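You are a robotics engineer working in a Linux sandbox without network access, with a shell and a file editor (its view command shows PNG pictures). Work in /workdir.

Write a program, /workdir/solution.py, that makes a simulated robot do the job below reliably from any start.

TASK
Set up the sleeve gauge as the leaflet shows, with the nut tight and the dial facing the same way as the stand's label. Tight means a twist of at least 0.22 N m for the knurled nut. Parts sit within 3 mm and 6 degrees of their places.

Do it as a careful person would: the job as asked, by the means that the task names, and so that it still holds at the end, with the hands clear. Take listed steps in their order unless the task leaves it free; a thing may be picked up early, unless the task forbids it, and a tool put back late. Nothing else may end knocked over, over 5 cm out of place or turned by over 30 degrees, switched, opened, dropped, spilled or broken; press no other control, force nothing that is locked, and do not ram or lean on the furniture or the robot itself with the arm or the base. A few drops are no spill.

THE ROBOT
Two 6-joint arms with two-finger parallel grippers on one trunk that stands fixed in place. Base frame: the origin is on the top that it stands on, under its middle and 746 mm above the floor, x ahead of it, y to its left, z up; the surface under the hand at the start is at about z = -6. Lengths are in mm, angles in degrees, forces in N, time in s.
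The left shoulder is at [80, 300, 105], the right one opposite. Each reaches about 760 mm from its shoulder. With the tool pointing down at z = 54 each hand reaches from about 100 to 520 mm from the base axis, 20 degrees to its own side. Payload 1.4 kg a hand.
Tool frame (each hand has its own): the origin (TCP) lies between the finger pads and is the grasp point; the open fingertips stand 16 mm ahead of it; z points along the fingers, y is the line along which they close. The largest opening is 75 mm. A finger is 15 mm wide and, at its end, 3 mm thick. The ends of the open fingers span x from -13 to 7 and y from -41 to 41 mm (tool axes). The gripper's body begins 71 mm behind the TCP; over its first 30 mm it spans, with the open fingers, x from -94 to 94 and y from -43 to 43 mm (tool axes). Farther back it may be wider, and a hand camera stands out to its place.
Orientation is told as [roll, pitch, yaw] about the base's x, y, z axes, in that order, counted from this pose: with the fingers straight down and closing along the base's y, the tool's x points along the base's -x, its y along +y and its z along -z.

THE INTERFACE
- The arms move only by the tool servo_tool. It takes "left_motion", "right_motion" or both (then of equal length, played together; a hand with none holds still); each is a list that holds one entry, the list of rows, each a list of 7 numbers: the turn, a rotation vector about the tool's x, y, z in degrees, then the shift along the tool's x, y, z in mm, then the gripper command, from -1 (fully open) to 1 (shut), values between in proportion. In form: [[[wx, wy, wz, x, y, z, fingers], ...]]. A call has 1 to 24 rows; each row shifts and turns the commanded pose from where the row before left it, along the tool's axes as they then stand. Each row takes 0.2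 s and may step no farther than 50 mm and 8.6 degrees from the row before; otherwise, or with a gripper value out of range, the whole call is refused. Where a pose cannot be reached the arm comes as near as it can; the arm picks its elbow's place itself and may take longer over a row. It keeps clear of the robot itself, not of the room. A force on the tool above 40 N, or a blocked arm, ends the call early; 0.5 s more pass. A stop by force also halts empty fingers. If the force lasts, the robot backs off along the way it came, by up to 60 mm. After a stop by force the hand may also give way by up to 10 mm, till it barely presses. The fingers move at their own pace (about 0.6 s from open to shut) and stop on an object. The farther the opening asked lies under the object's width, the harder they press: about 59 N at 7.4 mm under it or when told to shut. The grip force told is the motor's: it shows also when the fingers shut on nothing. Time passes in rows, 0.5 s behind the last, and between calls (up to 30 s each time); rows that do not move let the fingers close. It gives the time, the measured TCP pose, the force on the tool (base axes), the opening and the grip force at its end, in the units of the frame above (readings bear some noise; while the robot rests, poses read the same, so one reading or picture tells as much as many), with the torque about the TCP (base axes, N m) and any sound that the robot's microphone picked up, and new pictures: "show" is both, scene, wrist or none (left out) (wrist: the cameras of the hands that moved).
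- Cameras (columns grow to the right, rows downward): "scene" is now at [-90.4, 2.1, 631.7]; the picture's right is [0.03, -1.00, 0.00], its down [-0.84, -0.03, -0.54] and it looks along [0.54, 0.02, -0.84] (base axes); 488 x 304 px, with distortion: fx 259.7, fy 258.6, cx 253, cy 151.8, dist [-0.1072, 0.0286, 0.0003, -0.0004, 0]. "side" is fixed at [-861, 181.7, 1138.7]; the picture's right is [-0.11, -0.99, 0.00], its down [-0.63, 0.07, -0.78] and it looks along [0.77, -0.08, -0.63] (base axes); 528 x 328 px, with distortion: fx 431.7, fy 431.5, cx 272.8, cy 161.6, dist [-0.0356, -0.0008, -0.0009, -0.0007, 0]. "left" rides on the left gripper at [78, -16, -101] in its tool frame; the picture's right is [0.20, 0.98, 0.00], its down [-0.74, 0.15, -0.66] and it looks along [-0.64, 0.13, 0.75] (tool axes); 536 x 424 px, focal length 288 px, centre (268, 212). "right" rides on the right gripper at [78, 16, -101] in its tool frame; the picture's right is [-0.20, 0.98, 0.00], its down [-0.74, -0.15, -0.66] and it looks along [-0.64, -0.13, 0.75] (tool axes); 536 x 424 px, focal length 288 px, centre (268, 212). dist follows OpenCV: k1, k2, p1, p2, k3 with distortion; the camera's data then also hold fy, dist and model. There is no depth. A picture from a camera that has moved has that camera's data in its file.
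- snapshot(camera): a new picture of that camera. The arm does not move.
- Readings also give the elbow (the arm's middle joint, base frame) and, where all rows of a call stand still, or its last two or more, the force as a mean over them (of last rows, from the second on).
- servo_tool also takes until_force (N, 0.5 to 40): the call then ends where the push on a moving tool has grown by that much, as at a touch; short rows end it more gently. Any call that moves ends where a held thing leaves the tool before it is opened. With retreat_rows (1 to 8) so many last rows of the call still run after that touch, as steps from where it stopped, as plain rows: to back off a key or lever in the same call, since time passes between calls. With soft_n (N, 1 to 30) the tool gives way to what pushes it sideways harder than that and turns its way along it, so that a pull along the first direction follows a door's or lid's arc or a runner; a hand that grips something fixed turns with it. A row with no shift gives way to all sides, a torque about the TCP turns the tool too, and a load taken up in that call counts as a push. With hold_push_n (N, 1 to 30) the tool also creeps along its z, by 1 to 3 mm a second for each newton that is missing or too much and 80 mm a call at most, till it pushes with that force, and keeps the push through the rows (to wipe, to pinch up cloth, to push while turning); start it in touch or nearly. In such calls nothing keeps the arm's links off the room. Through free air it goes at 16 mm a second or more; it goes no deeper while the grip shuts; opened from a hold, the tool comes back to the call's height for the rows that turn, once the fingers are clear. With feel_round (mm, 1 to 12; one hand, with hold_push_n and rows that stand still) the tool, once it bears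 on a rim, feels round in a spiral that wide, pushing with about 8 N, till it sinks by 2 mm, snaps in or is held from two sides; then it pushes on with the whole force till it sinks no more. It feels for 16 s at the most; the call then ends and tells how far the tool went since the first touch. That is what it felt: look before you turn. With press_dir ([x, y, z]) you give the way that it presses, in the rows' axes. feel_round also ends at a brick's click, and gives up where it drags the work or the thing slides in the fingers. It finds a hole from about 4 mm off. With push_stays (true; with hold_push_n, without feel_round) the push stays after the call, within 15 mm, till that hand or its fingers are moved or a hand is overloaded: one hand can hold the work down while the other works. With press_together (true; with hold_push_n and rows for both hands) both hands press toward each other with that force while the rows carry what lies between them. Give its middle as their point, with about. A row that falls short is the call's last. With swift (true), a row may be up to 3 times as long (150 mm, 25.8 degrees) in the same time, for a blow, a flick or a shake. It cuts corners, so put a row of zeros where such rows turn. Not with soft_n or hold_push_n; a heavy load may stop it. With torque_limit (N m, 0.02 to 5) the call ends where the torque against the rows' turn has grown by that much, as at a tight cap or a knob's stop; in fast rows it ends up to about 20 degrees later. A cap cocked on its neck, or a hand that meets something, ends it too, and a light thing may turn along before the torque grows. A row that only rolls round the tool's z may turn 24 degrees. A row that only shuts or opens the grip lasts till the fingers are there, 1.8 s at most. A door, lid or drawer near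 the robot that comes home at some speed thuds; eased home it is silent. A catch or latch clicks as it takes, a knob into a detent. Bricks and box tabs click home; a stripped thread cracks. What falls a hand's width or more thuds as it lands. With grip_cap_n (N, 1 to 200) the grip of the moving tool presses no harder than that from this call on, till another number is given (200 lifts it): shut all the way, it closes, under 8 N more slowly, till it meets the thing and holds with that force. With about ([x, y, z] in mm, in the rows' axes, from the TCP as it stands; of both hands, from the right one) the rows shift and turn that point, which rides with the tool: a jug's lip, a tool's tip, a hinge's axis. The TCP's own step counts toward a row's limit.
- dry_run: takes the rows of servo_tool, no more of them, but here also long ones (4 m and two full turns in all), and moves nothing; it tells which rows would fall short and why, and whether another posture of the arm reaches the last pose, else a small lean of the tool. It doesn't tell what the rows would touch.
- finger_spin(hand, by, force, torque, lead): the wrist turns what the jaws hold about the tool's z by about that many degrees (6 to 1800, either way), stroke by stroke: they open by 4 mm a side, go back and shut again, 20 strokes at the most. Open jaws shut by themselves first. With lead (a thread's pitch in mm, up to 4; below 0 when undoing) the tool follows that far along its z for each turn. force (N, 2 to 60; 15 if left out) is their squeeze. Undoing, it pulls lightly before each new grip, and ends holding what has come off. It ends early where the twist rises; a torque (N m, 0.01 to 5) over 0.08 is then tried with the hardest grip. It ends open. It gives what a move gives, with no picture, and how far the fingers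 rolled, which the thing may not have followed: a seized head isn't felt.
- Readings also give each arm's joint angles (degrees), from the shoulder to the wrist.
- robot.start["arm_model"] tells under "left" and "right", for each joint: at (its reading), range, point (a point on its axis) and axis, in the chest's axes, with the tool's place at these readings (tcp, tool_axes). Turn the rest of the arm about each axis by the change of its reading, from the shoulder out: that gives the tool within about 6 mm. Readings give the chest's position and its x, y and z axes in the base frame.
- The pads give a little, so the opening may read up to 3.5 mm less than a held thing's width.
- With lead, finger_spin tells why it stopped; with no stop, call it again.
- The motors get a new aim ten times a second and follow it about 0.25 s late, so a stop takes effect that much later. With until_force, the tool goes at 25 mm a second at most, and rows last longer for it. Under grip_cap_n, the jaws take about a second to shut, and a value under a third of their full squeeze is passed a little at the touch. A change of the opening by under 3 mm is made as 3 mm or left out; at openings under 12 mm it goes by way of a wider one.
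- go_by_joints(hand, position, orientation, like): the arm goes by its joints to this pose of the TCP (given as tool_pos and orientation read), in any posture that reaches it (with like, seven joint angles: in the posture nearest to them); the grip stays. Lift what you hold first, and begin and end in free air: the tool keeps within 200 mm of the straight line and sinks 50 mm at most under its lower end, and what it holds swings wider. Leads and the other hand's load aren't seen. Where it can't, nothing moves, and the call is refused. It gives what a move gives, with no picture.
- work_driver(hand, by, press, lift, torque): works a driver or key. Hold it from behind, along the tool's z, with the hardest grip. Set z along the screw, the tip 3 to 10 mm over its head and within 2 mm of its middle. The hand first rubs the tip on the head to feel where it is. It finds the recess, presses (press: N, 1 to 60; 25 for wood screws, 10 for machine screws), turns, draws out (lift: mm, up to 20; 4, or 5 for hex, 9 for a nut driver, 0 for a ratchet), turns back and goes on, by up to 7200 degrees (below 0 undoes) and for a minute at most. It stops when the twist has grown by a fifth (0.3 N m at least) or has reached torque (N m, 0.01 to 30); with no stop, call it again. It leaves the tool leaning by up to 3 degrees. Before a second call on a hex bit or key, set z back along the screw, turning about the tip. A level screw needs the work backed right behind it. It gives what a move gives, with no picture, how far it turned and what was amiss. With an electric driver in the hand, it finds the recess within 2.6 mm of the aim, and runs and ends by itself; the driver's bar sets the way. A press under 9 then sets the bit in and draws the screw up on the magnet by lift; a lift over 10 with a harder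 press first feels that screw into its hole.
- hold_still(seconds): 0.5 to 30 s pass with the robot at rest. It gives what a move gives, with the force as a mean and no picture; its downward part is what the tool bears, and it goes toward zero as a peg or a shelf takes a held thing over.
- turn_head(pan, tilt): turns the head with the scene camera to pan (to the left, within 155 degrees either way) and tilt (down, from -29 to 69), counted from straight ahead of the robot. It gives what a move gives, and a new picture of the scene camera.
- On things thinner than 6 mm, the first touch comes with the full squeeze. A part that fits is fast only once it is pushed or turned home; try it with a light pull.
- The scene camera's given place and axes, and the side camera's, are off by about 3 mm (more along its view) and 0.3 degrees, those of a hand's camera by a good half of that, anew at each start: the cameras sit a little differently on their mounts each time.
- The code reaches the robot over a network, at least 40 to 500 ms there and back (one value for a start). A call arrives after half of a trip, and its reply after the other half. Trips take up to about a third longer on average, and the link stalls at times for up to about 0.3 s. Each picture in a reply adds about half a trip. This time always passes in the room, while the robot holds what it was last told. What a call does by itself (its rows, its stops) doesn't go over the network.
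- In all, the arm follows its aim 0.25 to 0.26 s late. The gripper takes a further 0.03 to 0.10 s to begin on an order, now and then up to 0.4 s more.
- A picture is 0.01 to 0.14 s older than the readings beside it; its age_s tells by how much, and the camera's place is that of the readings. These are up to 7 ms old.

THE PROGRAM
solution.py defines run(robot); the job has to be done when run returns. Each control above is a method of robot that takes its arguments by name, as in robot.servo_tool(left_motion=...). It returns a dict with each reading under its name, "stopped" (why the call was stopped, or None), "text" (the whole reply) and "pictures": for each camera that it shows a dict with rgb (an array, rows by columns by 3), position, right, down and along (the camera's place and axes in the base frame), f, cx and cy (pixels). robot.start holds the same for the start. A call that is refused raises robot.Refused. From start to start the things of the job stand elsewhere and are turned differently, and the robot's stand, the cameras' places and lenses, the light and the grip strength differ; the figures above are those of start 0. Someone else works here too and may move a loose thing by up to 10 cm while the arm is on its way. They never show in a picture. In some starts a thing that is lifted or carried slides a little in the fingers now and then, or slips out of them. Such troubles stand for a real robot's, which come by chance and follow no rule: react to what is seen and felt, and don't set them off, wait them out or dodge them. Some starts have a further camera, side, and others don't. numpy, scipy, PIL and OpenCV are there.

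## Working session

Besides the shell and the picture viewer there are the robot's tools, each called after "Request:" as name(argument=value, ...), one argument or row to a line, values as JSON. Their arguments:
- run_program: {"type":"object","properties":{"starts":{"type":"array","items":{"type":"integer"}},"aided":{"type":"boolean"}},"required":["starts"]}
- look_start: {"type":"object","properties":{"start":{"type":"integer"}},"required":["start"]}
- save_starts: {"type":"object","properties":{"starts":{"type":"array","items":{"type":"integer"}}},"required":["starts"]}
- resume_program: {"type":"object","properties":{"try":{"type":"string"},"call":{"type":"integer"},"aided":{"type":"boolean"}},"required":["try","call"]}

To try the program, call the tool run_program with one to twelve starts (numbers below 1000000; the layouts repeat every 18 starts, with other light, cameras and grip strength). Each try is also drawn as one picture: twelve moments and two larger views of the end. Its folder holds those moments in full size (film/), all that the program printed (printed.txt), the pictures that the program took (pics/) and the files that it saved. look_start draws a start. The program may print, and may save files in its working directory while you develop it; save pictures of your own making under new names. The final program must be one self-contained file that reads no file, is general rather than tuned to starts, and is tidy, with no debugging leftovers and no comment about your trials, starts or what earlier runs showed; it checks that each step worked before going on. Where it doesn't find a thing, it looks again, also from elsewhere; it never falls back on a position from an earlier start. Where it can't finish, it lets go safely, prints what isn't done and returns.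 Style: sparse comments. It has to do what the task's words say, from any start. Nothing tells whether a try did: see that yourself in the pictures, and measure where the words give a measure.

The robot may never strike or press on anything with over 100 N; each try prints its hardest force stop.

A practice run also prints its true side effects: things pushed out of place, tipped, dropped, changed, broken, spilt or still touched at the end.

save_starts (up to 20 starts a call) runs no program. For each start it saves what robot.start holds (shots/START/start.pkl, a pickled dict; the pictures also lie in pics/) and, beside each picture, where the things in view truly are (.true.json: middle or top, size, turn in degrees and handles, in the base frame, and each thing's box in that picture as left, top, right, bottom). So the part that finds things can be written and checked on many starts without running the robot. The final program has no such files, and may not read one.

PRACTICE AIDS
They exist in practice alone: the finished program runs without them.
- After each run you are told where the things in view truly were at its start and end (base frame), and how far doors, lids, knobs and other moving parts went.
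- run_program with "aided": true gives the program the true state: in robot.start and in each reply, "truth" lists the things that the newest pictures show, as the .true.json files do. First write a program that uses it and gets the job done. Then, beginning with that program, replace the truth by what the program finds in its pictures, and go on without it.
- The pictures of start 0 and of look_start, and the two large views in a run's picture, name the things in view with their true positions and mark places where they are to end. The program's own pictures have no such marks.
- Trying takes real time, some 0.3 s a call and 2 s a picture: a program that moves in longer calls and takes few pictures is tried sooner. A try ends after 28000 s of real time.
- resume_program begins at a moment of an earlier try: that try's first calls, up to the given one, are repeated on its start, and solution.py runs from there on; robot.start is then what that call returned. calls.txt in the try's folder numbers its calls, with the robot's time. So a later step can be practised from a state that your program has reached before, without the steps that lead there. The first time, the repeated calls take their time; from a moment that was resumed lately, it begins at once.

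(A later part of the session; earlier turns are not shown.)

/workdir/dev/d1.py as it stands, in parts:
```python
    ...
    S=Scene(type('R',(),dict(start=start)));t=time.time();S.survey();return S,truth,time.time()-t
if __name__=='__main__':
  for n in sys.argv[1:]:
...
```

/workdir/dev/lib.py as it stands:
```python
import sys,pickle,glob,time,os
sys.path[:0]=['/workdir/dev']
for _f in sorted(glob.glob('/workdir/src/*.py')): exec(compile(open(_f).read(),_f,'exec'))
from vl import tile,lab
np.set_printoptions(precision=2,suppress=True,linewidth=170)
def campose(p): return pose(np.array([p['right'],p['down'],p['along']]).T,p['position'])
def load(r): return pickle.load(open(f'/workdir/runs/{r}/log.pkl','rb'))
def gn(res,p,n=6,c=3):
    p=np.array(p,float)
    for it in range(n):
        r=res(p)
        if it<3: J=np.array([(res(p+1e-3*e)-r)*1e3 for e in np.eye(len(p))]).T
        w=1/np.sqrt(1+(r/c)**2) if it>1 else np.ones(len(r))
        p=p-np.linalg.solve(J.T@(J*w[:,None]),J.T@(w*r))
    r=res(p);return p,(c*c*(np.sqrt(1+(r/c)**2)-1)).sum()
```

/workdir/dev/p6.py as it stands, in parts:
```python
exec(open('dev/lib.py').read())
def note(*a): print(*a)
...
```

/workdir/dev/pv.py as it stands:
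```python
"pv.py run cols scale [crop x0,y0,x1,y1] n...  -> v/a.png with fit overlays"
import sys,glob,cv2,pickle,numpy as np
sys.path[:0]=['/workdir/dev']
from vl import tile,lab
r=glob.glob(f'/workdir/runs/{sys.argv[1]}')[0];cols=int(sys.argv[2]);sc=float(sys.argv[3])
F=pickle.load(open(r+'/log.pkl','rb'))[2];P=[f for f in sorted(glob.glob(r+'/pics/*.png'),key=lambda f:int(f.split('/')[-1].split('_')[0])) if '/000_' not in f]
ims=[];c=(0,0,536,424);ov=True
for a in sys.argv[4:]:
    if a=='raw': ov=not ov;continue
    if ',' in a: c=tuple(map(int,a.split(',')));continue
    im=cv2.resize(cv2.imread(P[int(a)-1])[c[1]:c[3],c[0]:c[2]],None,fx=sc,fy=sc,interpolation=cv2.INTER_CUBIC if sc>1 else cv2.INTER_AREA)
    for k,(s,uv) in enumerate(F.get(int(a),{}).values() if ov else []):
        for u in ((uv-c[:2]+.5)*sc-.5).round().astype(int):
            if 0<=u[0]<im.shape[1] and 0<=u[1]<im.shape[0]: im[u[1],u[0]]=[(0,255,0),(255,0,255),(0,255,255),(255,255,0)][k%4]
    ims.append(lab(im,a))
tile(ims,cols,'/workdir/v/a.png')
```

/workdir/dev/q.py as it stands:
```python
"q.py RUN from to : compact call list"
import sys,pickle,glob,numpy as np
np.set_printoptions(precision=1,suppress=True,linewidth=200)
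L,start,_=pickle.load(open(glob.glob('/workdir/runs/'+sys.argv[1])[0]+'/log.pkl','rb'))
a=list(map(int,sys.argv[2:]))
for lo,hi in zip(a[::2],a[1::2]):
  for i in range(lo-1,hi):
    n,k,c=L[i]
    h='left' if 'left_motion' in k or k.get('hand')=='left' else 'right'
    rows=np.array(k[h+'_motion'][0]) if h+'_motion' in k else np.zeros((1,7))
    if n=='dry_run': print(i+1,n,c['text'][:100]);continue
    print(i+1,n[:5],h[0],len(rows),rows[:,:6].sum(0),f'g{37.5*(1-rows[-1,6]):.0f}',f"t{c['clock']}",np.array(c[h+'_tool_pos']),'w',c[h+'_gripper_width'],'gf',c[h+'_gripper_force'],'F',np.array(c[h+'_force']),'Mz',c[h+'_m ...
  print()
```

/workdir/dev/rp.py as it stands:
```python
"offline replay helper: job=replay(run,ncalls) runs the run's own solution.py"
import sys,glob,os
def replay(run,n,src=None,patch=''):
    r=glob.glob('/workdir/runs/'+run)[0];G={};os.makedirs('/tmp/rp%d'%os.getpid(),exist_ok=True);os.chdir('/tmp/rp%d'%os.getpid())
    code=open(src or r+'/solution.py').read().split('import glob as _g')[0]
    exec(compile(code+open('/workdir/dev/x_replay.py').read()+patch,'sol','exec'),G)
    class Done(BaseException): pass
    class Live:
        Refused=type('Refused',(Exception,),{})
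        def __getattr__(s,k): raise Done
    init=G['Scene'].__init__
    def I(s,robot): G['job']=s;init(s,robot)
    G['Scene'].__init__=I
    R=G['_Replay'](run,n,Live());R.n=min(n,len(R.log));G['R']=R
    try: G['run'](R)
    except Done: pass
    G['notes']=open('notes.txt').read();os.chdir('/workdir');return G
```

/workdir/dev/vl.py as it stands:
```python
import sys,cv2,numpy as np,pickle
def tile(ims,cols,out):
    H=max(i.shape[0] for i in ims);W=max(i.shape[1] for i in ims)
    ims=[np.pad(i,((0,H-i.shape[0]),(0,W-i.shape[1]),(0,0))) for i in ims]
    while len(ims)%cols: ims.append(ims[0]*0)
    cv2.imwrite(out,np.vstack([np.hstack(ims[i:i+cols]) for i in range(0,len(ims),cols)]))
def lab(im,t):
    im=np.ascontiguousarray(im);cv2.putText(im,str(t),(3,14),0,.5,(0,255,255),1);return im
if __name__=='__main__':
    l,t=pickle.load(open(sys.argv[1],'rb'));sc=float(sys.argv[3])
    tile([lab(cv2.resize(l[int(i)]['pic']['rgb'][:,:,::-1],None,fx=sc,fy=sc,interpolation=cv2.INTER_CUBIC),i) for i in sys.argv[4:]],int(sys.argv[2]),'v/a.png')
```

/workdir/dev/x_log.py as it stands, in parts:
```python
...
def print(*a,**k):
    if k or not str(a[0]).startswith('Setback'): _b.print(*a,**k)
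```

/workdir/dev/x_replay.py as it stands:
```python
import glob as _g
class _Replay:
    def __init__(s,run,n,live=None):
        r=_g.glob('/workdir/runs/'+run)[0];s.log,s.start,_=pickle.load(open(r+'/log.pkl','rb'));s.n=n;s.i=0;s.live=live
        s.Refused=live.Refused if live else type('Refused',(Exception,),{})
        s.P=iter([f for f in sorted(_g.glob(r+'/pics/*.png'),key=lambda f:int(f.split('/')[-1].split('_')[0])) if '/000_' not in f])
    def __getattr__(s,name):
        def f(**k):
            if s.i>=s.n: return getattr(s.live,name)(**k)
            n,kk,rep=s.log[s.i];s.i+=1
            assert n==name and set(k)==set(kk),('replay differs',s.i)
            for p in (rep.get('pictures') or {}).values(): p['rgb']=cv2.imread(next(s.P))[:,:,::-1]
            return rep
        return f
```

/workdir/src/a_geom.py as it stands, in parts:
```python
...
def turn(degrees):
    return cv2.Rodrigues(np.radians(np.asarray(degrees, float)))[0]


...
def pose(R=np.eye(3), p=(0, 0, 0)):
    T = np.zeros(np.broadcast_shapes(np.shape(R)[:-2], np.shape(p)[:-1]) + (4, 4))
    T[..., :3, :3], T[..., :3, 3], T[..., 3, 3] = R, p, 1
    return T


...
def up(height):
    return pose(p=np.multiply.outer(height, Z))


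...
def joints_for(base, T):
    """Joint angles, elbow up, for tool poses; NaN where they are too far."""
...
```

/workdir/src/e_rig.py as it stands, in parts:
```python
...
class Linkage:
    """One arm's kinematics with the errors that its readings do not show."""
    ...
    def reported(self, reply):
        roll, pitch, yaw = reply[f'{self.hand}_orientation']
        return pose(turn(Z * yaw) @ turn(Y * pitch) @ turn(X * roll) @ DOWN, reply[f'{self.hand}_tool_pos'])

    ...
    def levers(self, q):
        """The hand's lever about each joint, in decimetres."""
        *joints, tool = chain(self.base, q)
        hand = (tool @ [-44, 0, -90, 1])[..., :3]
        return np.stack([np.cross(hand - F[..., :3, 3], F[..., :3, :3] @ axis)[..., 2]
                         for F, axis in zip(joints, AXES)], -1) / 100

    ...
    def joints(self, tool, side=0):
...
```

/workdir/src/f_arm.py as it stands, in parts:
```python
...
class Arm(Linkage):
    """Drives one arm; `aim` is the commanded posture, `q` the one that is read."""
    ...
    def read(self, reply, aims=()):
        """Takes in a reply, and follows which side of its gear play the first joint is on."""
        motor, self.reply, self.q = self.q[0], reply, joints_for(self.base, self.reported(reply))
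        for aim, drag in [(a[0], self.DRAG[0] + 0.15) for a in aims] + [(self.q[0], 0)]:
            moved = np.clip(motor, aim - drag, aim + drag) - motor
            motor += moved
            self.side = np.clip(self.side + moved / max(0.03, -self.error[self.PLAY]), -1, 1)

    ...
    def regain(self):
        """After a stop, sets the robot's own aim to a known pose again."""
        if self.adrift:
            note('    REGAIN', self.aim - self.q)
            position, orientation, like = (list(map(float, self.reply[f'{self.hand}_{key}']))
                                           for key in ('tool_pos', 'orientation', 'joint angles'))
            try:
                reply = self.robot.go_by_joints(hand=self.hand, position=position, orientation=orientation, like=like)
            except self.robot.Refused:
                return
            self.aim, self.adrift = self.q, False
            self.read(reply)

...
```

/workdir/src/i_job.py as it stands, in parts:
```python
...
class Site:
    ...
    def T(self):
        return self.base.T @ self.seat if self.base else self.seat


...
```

```bash
cd /workdir && python dev/pv.py 022_start11 4 0.62 94 95 96 97 98 99 107 108; python dev/q.py 022_start11 506 519 | sed 's/  */ /g' | cut -d']' -f2- | cut -c1-100; python - <<'E'
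import pickle,numpy as np
L,_,_=pickle.load(open(f'/workdir/runs/022_start11/log.pkl','rb'))
last=None
for i in range(490,600):
    t=[t for t in L[i][2].get('truth',[]) if 'nut' in t['name']]
    if t and (t[0]['centre'],t[0]['tilt'])!=last: last=(t[0]['centre'],t[0]['tilt']);print(i+1,*map(int,last[0]),last[1],end=' | ')
E
```

```text
 g0 t798.5 [459.9 153.2 122.1] w 34.7 gf 59.3 F [-0.2 -0.4 -1. ] Mz -0.02 
 g0 t799.5 [456.8 153.6 125.4] w 34.3 gf 59.7 F [ 0.5 -0.3 -2.5] Mz 0.03 
 g0 t800.5 [458. 152.7 127.2] w 34.3 gf 59.5 F [ 0.4 0.2 -1.6] Mz 0.02 
 g0 t801.8 [458.9 149.8 126.4] w 34.3 gf 59.8 F [ 0.6 0.5 -0.1] Mz 0.05 
 g0 t802.8 [455.8 150.4 124.8] w 34.3 gf 59.5 F [ 2.8 -1.4 -0.2] Mz 0.0 
 g0 t804.0 [457.4 150.4 125.1] w 34.3 gf 59.6 F [ 0.6 1. -1.7] Mz 0.0 
 g0 t805.4 [460.8 150.2 123. ] w 34.3 gf 59.9 F [0.3 0.1 0.5] Mz -0.04 
 g0 t806.8 [457.8 146.3 123.5] w 34.3 gf 59.7 F [ 5.5 -1. 1.7] Mz -0.02 
 g0 t808.2 [453.3 143.5 125.3] w 34.3 gf 59.2 F [ 2.4 -1.2 2.2] Mz 0.03 
 g0 t809.6 [450.3 141.6 127.3] w 34.3 gf 59.5 F [ 3.1 -0.7 2.1] Mz 0.03 
 g0 t811.0 [447.5 141. 128.8] w 34.3 gf 59.6 F [ 1.9 -3.9 1.8] Mz 0.03 
 g0 t811.8 [447.5 141. 128.6] w 34.3 gf 59.6 F [ 1.5 -0.5 2.2] Mz -0.01 
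 g0 t812.6 [447.5 141. 128.5] w 34.3 gf 59.7 F [ 1. -1.4 2.9] Mz 0.03 
 g50 t814.0 [447.3 140.6 128.6] w 50.7 gf 0.1 F [ 1.5 -0.6 1.4] Mz 0.0 

491 450 16 0 0 | 494 450 15 0 0 | 495 448 17 39 1 | 497 463 152 122 4 | 500 446 163 110 1 | 501 448 161 112 1 | 502 446 163 115 1 | 503 449 162 114 2 | 504 447 162 115 2 | 506 447 161 106 1 | 507 445 161 109 1 | 508 446 161 110 2 | 509 448 160 110 1 | 510 445 161 108 1 | 511 446 161 108 1 | 512 449 160 107 2 | 513 449 159 105 1 | 514 448 158 105 1 | 515 447 158 105 1 | 516 446 156 105 1 | 519 525 -48 7 153 | 520 532 -43 0 180 | 592 525 -35 0 180 | 
```

View /workdir/v/a.png

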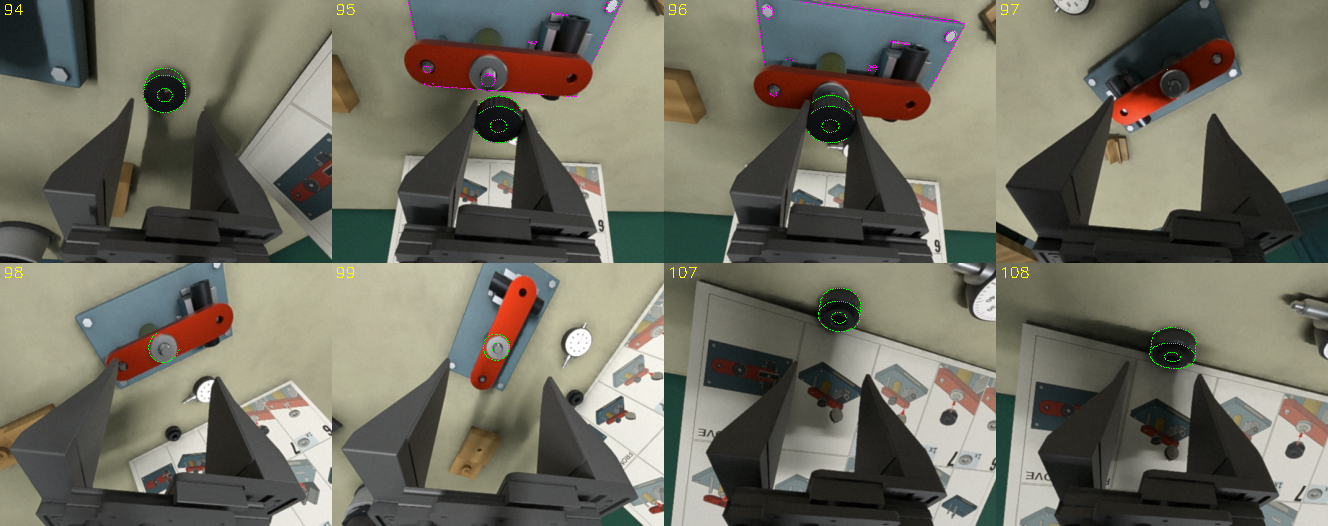

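```bash
cd /workdir && cat > dev/nut1.py <<'E'
import pickle,numpy as np,glob,re,sys
for r in sorted(sum((glob.glob(f'/workdir/runs/{p}*') for p in sys.argv[1:]),[])):
    N=open(r+'/notes.txt').read();m=re.findall(r'\[(\d+)/\d+\] +lowered nut (.*?) tilt',N);e=re.findall(r'\[(\d+)/\d+\] +strokes.*first (\S+)',N)
    if not m or not e: continue
    L,_,_=pickle.load(open(r+'/log.pkl','rb'));a=int(m[-1][0]);b=min([int(x[0]) for x in e if int(x[0])>a]+[a+16])
    w=[t['centre'] for c in L for t in c[2].get('truth',[]) if 'spacer' in t['name']][-1];o=[]
    for i in range(a-3,b):
        t=[t for t in L[i][2].get('truth',[]) if 'nut' in t['name']]
        if t and L[i][0]!='dry_run':
            h='left' if 'left_motion' in L[i][1] else 'right'
            o.append(('*' if i==a-1 else '')+','.join(str(int(v)) for v in np.array(t[0]['centre'])-w-[0,0,54])+f"t{t[0]['tilt']}F{L[i][2][h+'_force'][2]:.0f}")
    print(r[14:],re.sub(' +',' ',m[-1][1]),' '.join(o))
E
python dev/nut1.py 021 022
```

```text
021_start14 0.6 [-0.3 0.2 0.6] 0,0,15t1F-0 0,-1,15t1F-1 *0,-1,11t0F-1 0,0,10t0F-0 0,0,9t0F1 0,0,9t0F-2 0,0,9t0F1 0,0,9t0F-4 0,0,9t0F-0 0,0,9t0F0 0,0,9t0F-2 0,0,9t0F-1 0,0,9t0F-2
021_start3 -0.4 [ 0.1 -0.1 -0.4] 0,1,14t1F0 -1,0,13t1F-1 *0,0,9t0F-0 0,0,9t0F3 0,0,9t0F3 0,0,9t0F-0 0,0,9t0F0 0,0,9t0F0 0,0,9t0F2 0,0,9t0F1 0,0,9t0F-0 0,0,9t0F-0 0,0,9t0F-2
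021_start4 -1.0 [ 0.2 -0. -1. ] 0,1,14t0F-1 0,1,12t0F0 *0,1,10t0F3 0,1,10t0F1 0,1,9t0F3 0,1,9t0F3 0,1,9t0F4 0,1,9t0F3 0,1,9t0F0 0,1,9t0F2 0,1,9t0F3 0,1,9t0F1 0,1,9t0F-2
021_start8 -0.1 [-0.8 -0.3 -0.1] 1,0,15t1F-1 1,1,14t1F-2 *0,0,10t0F-4 0,0,9t0F-0 0,0,9t0F1 0,0,9t0F4 0,0,9t0F4 0,0,9t0F0 0,0,9t0F-1 0,0,9t0F-0 0,0,9t0F1 0,0,9t0F-0 0,0,9t0F-3
022_start11 0.3 [ 3.2 -1.1 0.3] -2,0,13t1F-0 -1,0,13t1F-2 *2,-1,12t2F0 2,-2,10t1F2 1,-3,10t1F2 0,-3,10t1F2 -1,-5,10t1F2 -1,-5,10t1F2 -1,-5,10t1F3 78,-209,-88t153F1 85,-204,-95t180F-2
022_start13 -0.3 [ 0.3 0.3 -0.3] 0,0,14t0F-1 0,0,12t0F-1 *0,0,9t0F-0 0,0,9t0F-3 0,0,9t0F3 0,0,9t0F-0 0,0,8t0F3 0,0,8t0F-1 0,0,8t0F-0 0,0,8t0F0 0,0,8t0F0 0,0,8t0F0 0,0,8t0F-2
022_start6 0.1 [-0.1 0.3 0.1] 1,0,14t1F-1 1,0,14t1F-1 *0,0,11t0F-1 0,0,10t0F1 0,0,10t0F-0 0,0,9t0F3 0,0,9t0F1 0,0,9t0F2 0,0,9t0F1 0,0,9t0F-1 0,0,9t0F-1 0,0,9t0F-0 0,0,9t0F-2
022_start7 0.0 [ 0.1 -0.1 0. ] -2,1,14t1F-1 -1,0,11t1F1 *0,0,9t0F-1 0,0,9t0F2 0,0,9t0F1 0,0,9t0F-0 0,0,9t0F0 0,0,9t0F-0 0,0,9t0F1 0,0,9t0F-1 0,0,9t0F-1 0,0,9t0F-1 0,0,9t0F-2
```

```bash
cd /workdir && cat > dev/lag2.py <<'E'
"commanded vs read joints: lag2.py RUN hand from to"
exec(open('dev/lib.py').read())
np.set_printoptions(precision=1)
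def lags(run,h):
    L,st,_=load(run);a=Linkage(h,st);T=a.reported(st);o=[]
    for i,(n,k,c) in enumerate(L):
        if n=='dry_run': continue
        if n=='go_by_joints' and k['hand']==h: T=a.reported({h+'_tool_pos':k['position'],h+'_orientation':k['orientation']})
        elif h+'_motion' in k:
            for r in k[h+'_motion'][0]: T=T@pose(turn(np.array(r[:3])),r[3:6])
            if c['stopped']: T=a.reported(c)
        else: continue
        q=joints_for(a.base,a.reported(c));o.append((i+1,q,joints_for(a.base,T)-q,c[h+'_force'],n[:2]+'!'*bool(c['stopped'])))
    return o
if __name__=='__main__':
  for i,q,l,f,n in lags(sys.argv[1],sys.argv[2]):
    if int(sys.argv[3])<=i<=int(sys.argv[4]): print(i,n,q,l)
E
python dev/lag2.py 021_start8 right 423 436 | sed 's/  */ /g'; python dev/lag2.py 022_start11 left 489 516 | sed 's/  */ /g'
```

```text
423 se [ 13.9 36.2 -12.9 -31.2 -11.3 -39.2] [-0.2 0.2 1.6 -0.5 -0.9 -0.3]
424 se [ 14. 35.9 -12.1 -32.2 -11.1 -39.6] [-0.3 -1.7 2.9 -1.8 0.3 0.1]
425 se [ 13.9 36. -12.9 -31.2 -11.2 -39.4] [-0.2 -0.8 1.3 -0.3 -0.5 0.6]
426 se [ 13.9 35.4 -11.4 -32.6 -11.1 -39. ] [-0.2 -1.3 2.2 -1.4 -0.4 0.5]
427 se [ 13.9 35.4 -11.3 -32.7 -11.1 -38.8] [-0.2 -1.3 2.2 -1.4 -0.4 0.4]
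428 se [ 13.9 35.2 -23.5 -20.7 -11.2 -38.9] [-0.2 -1.4 1.6 -0.5 -0.4 0.5]
430 se [ 32.1 30.7 -24.6 -17.5 1.4 3.4] [ 0.4 -1.5 1.3 0.1 0.5 0.3]
431 se [ 49.3 29. -25.8 -13.5 13.4 42.9] [ 0.3 -0.2 2.6 -1. 0.6 0.2]
432 go [ 49.2 29.2 -25.8 -13.6 13.4 42.9] [ 0.1 -0.2 -0. 0. 0. 0. ]
433 se [ 49.2 29.1 -25.8 -13.6 13.4 42.9] [ 0.1 -0.1 -0. 0.1 0. 0. ]
434 se [ 50. 28.9 -22.2 -15. 13.4 42.9] [ 0.2 0.1 0.4 -0.7 -0. 0. ]
435 se [ 50.1 28.9 -21.4 -15.8 13.4 42.9] [ 0.2 0.9 -0.4 -0.2 0.1 0.4]
436 se [ 50.1 28.9 -21.5 -16. 13.5 43. ] [ 0.1 -0.9 -0.3 -0.5 -0. 0.2]
489 se [ -44.3 42.3 -26.1 -25. 1.1 -105.6] [ 0.1 0.6 1.2 -0.8 0.6 -0.7]
490 se [ -44.3 42.3 -26.2 -25. 1.1 -105.5] [ 0. 0.6 1.2 -0.8 0.6 -0.8]
491 se [ -43.6 42.3 -20.3 -30.7 1.1 -107.3] [ 0.1 1.1 0.1 -0.3 0.7 -0.7]
492 se [ -43.5 42.5 -20. -31.4 1.4 -107.6] [ 0.1 1.5 -0.2 -0.3 0.7 -0.5]
493 se [ -43.6 42.8 -20. -31.5 1.5 -107.4] [ 0.1 1.4 -0.2 -0.1 0.3 0.2]
494 se [ -43.5 42.8 -19.9 -31.5 1.5 -107.5] [ 0.1 1.4 -0.3 -0.1 0.3 0.3]
495 se [ -43.1 42.7 -28.9 -21.4 1.6 -107.8] [ 0.2 -0.4 -1.3 1.2 0.2 -0.3]
497 se [-24.4 38. -39.8 -10.5 1.3 -40.6] [-0.1 0.4 -0.3 3.9 0. 0.3]
498 go [-24.4 38. -39.7 -11. 1.3 -40.6] [ 0. 0.1 -0.1 0.6 -0. 0. ]
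499 se [-24.4 38. -39.8 -10.9 1.3 -40.6] [0. 0. 0. 0.4 0. 0. ]
500 se [-23.9 36.1 -33.8 -10.7 0.3 -40.5] [ 0.5 -1.2 -0. 0.2 -0.6 -0.6]
501 se [-23.9 35.6 -33.7 -11.2 -0.1 -40.5] [ 0.2 -1.5 -0.1 -0.1 -0.5 -0.4]
502 se [-23.8 35.3 -33.7 -10.5 0.2 -40.5] [ 0.2 -1.4 -0.1 0.1 0.3 -0.4]
503 se [-23.8 35.2 -33.4 -11.5 -0.1 -40.7] [ 0.1 -0.6 -0.4 0.1 -0.3 -0.1]
504 se [-23.8 35.3 -33.6 -10.9 -0.2 -40.7] [ 0.1 -0.6 -0.2 0.3 -0.2 -0.1]
505 se [-23.8 35.4 -33.8 -10.7 -0.2 -40.8] [ 0.1 -0.8 -0. 0.1 -0.2 -0.1]
506 se [-23.8 35.1 -31.3 -12.9 -0.3 -40.2] [ 0.2 -1.6 0.6 -0.7 -0.5 0.2]
507 se [-23.9 34.4 -31. -12.5 -0.6 -40.2] [ 0.2 -1.6 0.1 0.2 -0.5 -0.4]
508 se [-23.9 34.1 -30.9 -12.9 -0.6 -40.3] [ 0.2 -1.5 0. -0.6 -0.6 -0.2]
509 se [-24.5 34.3 -30.9 -13.3 0.1 -40.4] [-0.2 -0.8 0. -0. 0.3 -0.2]
510 se [-24.6 34. -30.2 -13.2 0.2 -39.9] [-0.1 -0.7 -0.7 0.7 0.6 0.3]
511 se [-24.5 34.1 -30.3 -13.5 0.3 -39.9] [-0.1 -1.1 -0.3 -0.5 0.7 0.2]
512 se [-24.5 34.4 -30.3 -14.3 0.6 -39.9] [-0.2 0.8 -0.3 0.3 0.6 0.3]
513 se [-26. 31.6 -25.7 -15.8 -0. -55.5] [-0.2 -1.1 1. -0.8 -0.3 -0.8]
514 se [-27.2 27.9 -20.2 -17.3 -0.4 -72.3] [-0.3 -0.9 0.7 -0.7 -0.3 -0.4]
515 se [-27.9 24.7 -15.6 -18.3 -0.5 -89. ] [-0.3 -1.1 1. -0.8 -0.4 -0.6]
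516 se [ -27.7 21.5 -11. -19.1 -0.8 -106.6] [ 0.2 -0.7 0.5 -0.6 -0.3 -0.5]
```

```bash
cd /workdir && cat > dev/lag3.py <<'E'
exec(open('dev/lib.py').read())
np.set_printoptions(precision=2)
def lags(run,h):
    L,st,_=load(run);a=Linkage(h,st);T=a.reported(st);o=[];q0=joints_for(a.base,T)
    for i,(n,k,c) in enumerate(L):
        if n=='dry_run': continue
        Ts=[T]
        if n=='go_by_joints' and k['hand']==h: T=a.reported({h+'_tool_pos':k['position'],h+'_orientation':k['orientation']})
        elif h+'_motion' in k:
            for r in k[h+'_motion'][0]: T=T@pose(turn(np.array(r[:3])),r[3:6]);Ts.append(T)
            if c['stopped']: T=a.reported(c)
        else: continue
        q=joints_for(a.base,a.reported(c));o.append((i+1,q0,q,joints_for(a.base,np.array(Ts+[T])),a.levers(q)));q0=q
    return o
import os
if not os.path.exists('dev/lags.pkl'):
    pickle.dump({(r[5:],h):lags(r[5:],h) for r in glob.glob('runs/02[12]_*') for h in ('left','right')},open('dev/lags.pkl','wb'))
D=pickle.load(open('dev/lags.pkl','rb'))
if __name__=='__main__':
  for key in sorted(D):
    o=D[key]
    if len(o)<100: continue
    m=np.array([x[2]-x[1] for x in o]);l=np.array([x[3][-1]-x[2] for x in o]);s=np.array([len(x[3])<8 for x in o])
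    up_=np.array([np.median(l[s&(m[:,j]>.25),j]) for j in range(6)]);dn=np.array([np.median(l[s&(m[:,j]<-.25),j]) for j in range(6)])
    print(key[0][:3],key[0][9:],key[1][0],((up_+dn)/2).round(1),((up_-dn)/2).round(1))
E
python dev/lag3.py | sed 's/  */ /g;s/-0\. /0 /g;s/0\. /0 /g'
```

```text
021 11 l [-0.1 -0.2 0.2 0 0.2 0 ] [0.2 1. 0 0.4 0.5 0.2]
021 13 l [ 0 -0.6 0.1 -0.2 -0.1 0 ] [0.2 0.9 0.4 0.5 0.6 0.3]
021 14 l [0 -0.2 -0.1 -0.3 0.3 0 ] [ 0.2 0.9 -0.3 0.5 0.6 0.3]
021 14 r [-0.3 -0.1 0.1 -0.2 0.2 0 ] [0.2 0.7 0.4 0.5 0.4 0.4]
021 3 l [ 0 -0.2 -0.2 0.3 0 0 ] [0.1 0.7 0.4 0.6 0.4 0.4]
021 3 r [-0.1 0.1 0 -0.2 0 0 ] [0.2 0.7 0.4 0.6 0.4 0.5]
021 4 l [-0.1 -0.1 -0.3 0.1 -0.1 0.1] [0.2 0.7 0.6 0.6 0.5 0.2]
021 4 r [-0.4 0.1 -0.4 0.4 0.2 0 ] [0 0.8 0.5 0.5 0.4 0.6]
021 8 l [-0.2 -0.1 -0.1 0 0.2 0.1] [0.3 0.7 0.5 0.4 0.3 0.3]
022 11 l [-0.1 -0.3 -0.2 -0.1 0 0.1] [0.2 0.8 0.2 0.3 0.4 0.4]
022 13 l [ 0 -0.6 0.2 -0.2 -0.2 -0.2] [0.1 0.7 0.3 0.4 0.6 0.3]
022 13 r [0 0.2 -0.1 0.1 0.2 -0.3] [0.3 0.8 0.6 0.5 0.5 0.5]
022 5 l [-0.2 -0.2 -0.7 -0.1 0 0.2] [0.1 0.8 0.1 0.5 0.4 0.4]
022 5 r [-0.1 -0.6 -0.3 -0.2 -0.1 0.1] [0.3 0.8 0.5 0.3 0.4 0.4]
022 6 l [-0.1 0 -0.1 0.1 0.1 -0.1] [0.4 0.7 0.5 0.5 0.3 0.4]
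022 6 r [-0.6 -0.7 1.4 -0.6 -0.2 -0.1] [0.2 0.9 0.5 0.6 0.5 0.2]
022 7 l [ 0.2 -0.2 -0.1 0.1 0.1 -0.1] [0.3 0.6 0.2 0.3 0.5 0.3]
022 7 r [-0.3 0.1 -0.2 0 0.2 0 ] [0.2 0.7 0.3 0.5 0.4 0.5]
```

```bash
cd /workdir && cat > dev/lag4.py <<'E'
__name__='x';exec(open('dev/lag3.py').read())
np.set_printoptions(precision=1)
for key in (('022_start6','right'),('021_start8','right')):
    o=D[key]
    for x in o[:30]:
        if abs(x[2]-x[1]).max()>3: print(x[0],np.sign((x[3][-1]-x[3][-3]).round(2)).astype(int),x[3][-1]-x[2])
    print()
E
python dev/lag4.py | sed 's/  */ /g;s/-0\. /0 /g;s/0\. /0 /g' | head -20
```

```text
2 [-1 -1 1 1 -1 1] [-0.2 -0.3 0.4 0.6 -0.4 0.1]
28 [-1 1 -1 -1 1 -1] [-0.4 0 -0.2 -0.8 0.8 -0.5]
31 [ 1 1 -1 1 -1 -1] [ 0.4 0.4 -0.7 0.5 -0.7 -0.5]
34 [ 1 -1 1 -1 1 -1] [ 0.2 -0.4 0.5 -0.5 0.6 -0.1]
37 [ 0 0 1 0 -1 1] [-0.1 0.1 0.3 0.2 -0.5 0.4]
38 [ 0 0 1 0 -1 1] [-0.2 -0.1 0.6 0.1 -0.4 0.6]
41 [-1 1 -1 1 1 1] [-0.3 0.4 -0.5 -0.2 0.6 0.2]
44 [-1 1 -1 1 1 1] [-0.2 0.4 -0.7 0.5 0.7 0.1]
47 [-1 -1 1 -1 -1 -1] [-0.2 -0.6 0.9 -1.2 -0.9 -0.3]
50 [ 1 1 -1 1 -1 -1] [ 0.3 0.5 -0.6 0.3 -0.4 -0.2]
53 [-1 1 -1 1 1 1] [-0.4 0.8 -0.8 0.4 0.5 0.4]
56 [-1 -1 1 -1 1 -1] [-0.2 -0.7 0.3 -0.5 0.5 -0.3]
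57 [-1 -1 1 -1 1 -1] [-0.3 -0.7 0.2 -0.4 0.6 -0.4]
60 [-1 -1 1 1 -1 1] [-0.6 -0.1 0.3 0.5 -0.3 0.2]
286 [ 1 1 -1 -1 1 1] [-0.2 0 2. -1. 0.6 0.4]
288 [ 1 1 1 -1 1 1] [-0.1 0.4 2.3 -1.2 0.5 0.2]
290 [-1 1 1 -1 -1 -1] [-0.5 0.2 2.7 -1.4 0.4 -0.2]

2 [-1 -1 1 1 -1 1] [-1.2 -0.2 0.4 0.8 0.2 1. ]
28 [-1 1 -1 -1 1 -1] [0 0.4 -0.3 -0.7 0.5 -0.6]
```

```bash
cd /workdir && cat > dev/lag5.py <<'E'
__name__='x';exec(open('dev/lag3.py').read())
np.set_printoptions(precision=2)
M=[];Lg=[];V=[];K=[]
for k,(key,o) in enumerate(sorted(D.items())):
    if len(o)<100: continue
    m=np.array([x[2]-x[1] for x in o]);l=np.array([x[3][-1]-x[2] for x in o]);s=np.array([len(x[3])<8 for x in o])&(abs(m[:,5])<5);v=np.array([x[4] for x in o])
    b=np.array([np.median(l[s&(m[:,j]>.25),j])+np.median(l[s&(m[:,j]<-.25),j]) for j in range(6)])/2
    M.append(m[s]);Lg.append((l-b)[s]);V.append(v[s]);K+=[k]*s.sum()
M,Lg,V=map(np.vstack,(M,Lg,V));K=np.array(K)
for j in (0,1,2,3):
    print('j',j+1)
    for sg in (1,-1):
        s=M[:,j]*sg>.2;e=np.percentile(abs(V[s,max(j,1)]),[0,25,50,75,92,100])
        print('  lever',[(round(float(lo),1),round(float(np.median(Lg[s&(abs(V[:,max(j,1)])>=lo)&(abs(V[:,max(j,1)])<=hi),j])),2)) for lo,hi in zip(e,e[1:])],
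         'move',[round(float(np.median(Lg[(M[:,j]*sg>lo)&(M[:,j]*sg<=hi),j])),2) for lo,hi in ((.15,.4),(.4,.8),(.8,1.6),(1.6,4),(4,30))])
# online prediction
for gain in (0,.3,.5,.7):
    err=[[] for _ in range(6)]
    for k in np.unique(K):
        d=np.array([Arm.DRAG,Arm.DRAG])
        for m,l in zip(M[K==k],Lg[K==k]):
            for j in range(6):
                if abs(m[j])>.2:
                    i=int(m[j]>0);o=l[j]*np.sign(m[j]);err[j].append(o-d[i,j]);d[i,j]+=gain*(np.clip(o,0,2)-d[i,j])
    print(gain,np.array([np.mean(np.abs(e)) for e in err]))
E
python dev/lag5.py 2>/dev/null| sed 's/  */ /g'
```

```text
j 1
 lever [(1.3, 0.23), (2.6, 0.14), (3.2, 0.05), (3.7, 0.22), (4.3, 0.25)] move [0.05, 0.3, 0.15, 0.39, 0.32]
 lever [(1.3, -0.08), (2.6, -0.09), (3.2, -0.29), (3.7, -0.1), (4.6, -0.13)] move [0.03, -0.19, -0.13, -0.26, -0.13]
j 2
 lever [(1.3, 0.77), (2.8, 0.71), (3.3, 0.72), (3.8, 0.86), (4.5, 0.9)] move [0.84, 0.71, 0.69, 0.77, 0.86]
 lever [(1.3, -0.45), (2.9, -0.76), (3.4, -0.87), (3.7, -0.99), (4.7, -0.86)] move [-0.74, -0.77, -0.76, -0.73, -0.29]
j 3
 lever [(1.5, 0.4), (2.5, 0.42), (2.7, 0.41), (2.9, -0.08), (3.0, 0.03)] move [-0.01, -0.17, 0.59, 0.54, 0.66]
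 lever [(1.6, -0.39), (2.5, -0.41), (2.6, -0.32), (2.8, -0.05), (3.0, 0.04)] move [0.04, -0.24, 0.61, 0.11, -0.54]
j 4
 lever [(0.0, 0.6), (0.1, 0.5), (0.2, 0.46), (0.3, 0.33), (0.5, 0.17)] move [0.34, 0.34, 0.5, 0.41, 0.58]
 lever [(0.0, -0.32), (0.1, -0.49), (0.2, -0.46), (0.4, -0.43), (0.5, -0.68)] move [-0.27, -0.36, -0.5, -0.55, -0.58]
0 [0.26 0.34 0.5 0.39 0.23 0.28]
0.3 [0.21 0.31 0.44 0.34 0.23 0.25]
0.5 [0.2 0.31 0.44 0.34 0.24 0.25]
0.7 [0.2 0.31 0.45 0.34 0.25 0.26]
```

```bash
cd /workdir && cat > /tmp/r1.py <<'E'
import sys;sys.path.insert(0,'dev')
from rp import *
G=replay(sys.argv[1],int(sys.argv[2]));globals().update(G)
a=job.arms[int(sys.argv[3])];print(a.q,a.error[:9]);T=up(np.array([0,10,25,40,50]))@a.tool
print(np.c_[a.joints(T),joints_for(a.footing,T)])
E
(OMP_NUM_THREADS=1 python /tmp/r1.py 022_start7 222 1 | tail -6) & (OMP_NUM_THREADS=1 python /tmp/r1.py 022_start11 499 0 | tail -6 | head -3); wait; sed -n '/^class Shape/,/^def edge/p' src/b_shape.py
```

```text
[ 27.8  54.7 -45.7 -30.9   0.5   6. ] [-0.2 -0.2 -0.8 -1.5  0.6 -3.  -8.7 -5.2 -2.6]
[[ 27.8  54.7 -45.7 -30.9   0.5   6.   27.6  51.7 -38.4 -36.3   1.1   3. ]
 [ 27.8  55.2 -49.  -28.2   0.5   6.   27.5  51.9 -41.  -33.9   1.1   3. ]
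 [ 27.8  55.7 -53.2 -24.4   0.5   6.   27.5  52.5 -45.5 -30.    1.1   3.1]
 [ 27.7  56.5 -58.1 -20.3   0.5   6.   27.5  53.7 -51.1 -25.5   1.1   3.1]
 [  nan   nan   nan   nan   nan   nan  27.5  55.  -56.  -22.    1.2   3.1]]
[-24.4  38.  -39.8 -10.9   1.3 -40.6] [-0.8 -0.2 -0.3  6.9 -1.6  1.3 39.9  8.6 -2.2]
[[-24.5  38.  -39.8 -10.9   1.3 -40.6 -23.6  45.1 -50.6   1.   -0.5 -41.1]
 [-24.3  39.9 -45.3  -7.3   1.3 -40.9 -23.6  47.1 -56.7   5.1  -0.5 -41.1]
class Shape:
    """Sampled edges and the convex solids that can hide them. An edge holds its point, its tangent,
    the normals of the faces to its right and left, its weights as a crease and as an outline, and
    the two faces' tones (-1 black, 1 white, 0 unknown)."""

    def __init__(self, edges, solids):
        self.edges, self.solids = np.array(edges, float).reshape(-1, 16), solids
        self.corners = np.vstack(solids) if solids else np.zeros((0, 3))

    def planes(self):
        return [np.unique(ConvexHull(s).equations.round(5), axis=0) for s in self.solids]

    def __add__(self, other):
        return Shape(np.vstack([self.edges, other.edges]), self.solids + other.solids)

    def moved(self, T):
        e = self.edges.copy()
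        e[:, :12] = (e[:, :12].reshape(-1, 3) @ T[:3, :3].T).reshape(-1, 12)
        e[:, :3] += T[:3, 3]
        return Shape(e, [apply(T, s) for s in self.solids])

    def stressed(self):
        return Shape(self.edges * np.r_[np.ones(12), 2, 2, 1, 1], self.solids)

    def hides(self, points, eye, grow=-0.3):
        hidden = np.zeros(len(points), bool)
        for planes in self.planes:
            outside = points @ planes[:, :3].T + planes[:, 3] - grow
            rate = (eye - points) @ planes[:, :3].T
            at = -outside / np.where(abs(rate) < 1e-9, 1e-9, rate)
            enter = np.where(rate < 0, at, 0).max(1, initial=0)
            leave = np.where(rate >= 0, at, 1).min(1, initial=1)
            hidden |= enter < leave
        return hidden

    def visible(self, eye):
        """Points, tangents, weights and expected contrasts of the edges seen from eye."""
        e = self.edges
        ray = eye - e[:, :3]
        a, b = (ray * e[:, 6:9]).sum(1) > 0, (ray * e[:, 9:12]).sum(1) > 0
        weight = np.where(a ^ b, e[:, 13], e[:, 12] * (a & b))
        keep = np.flatnonzero(weight > 0)
        keep = keep[~self.hides(e[keep, :3], eye)]
        return e[keep, :3], e[keep, 3:6], weight[keep], (a * e[:, 14] - b * e[:, 15])[keep]


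def edge(p, q, right, left, crease=0.6, tone=0):
```

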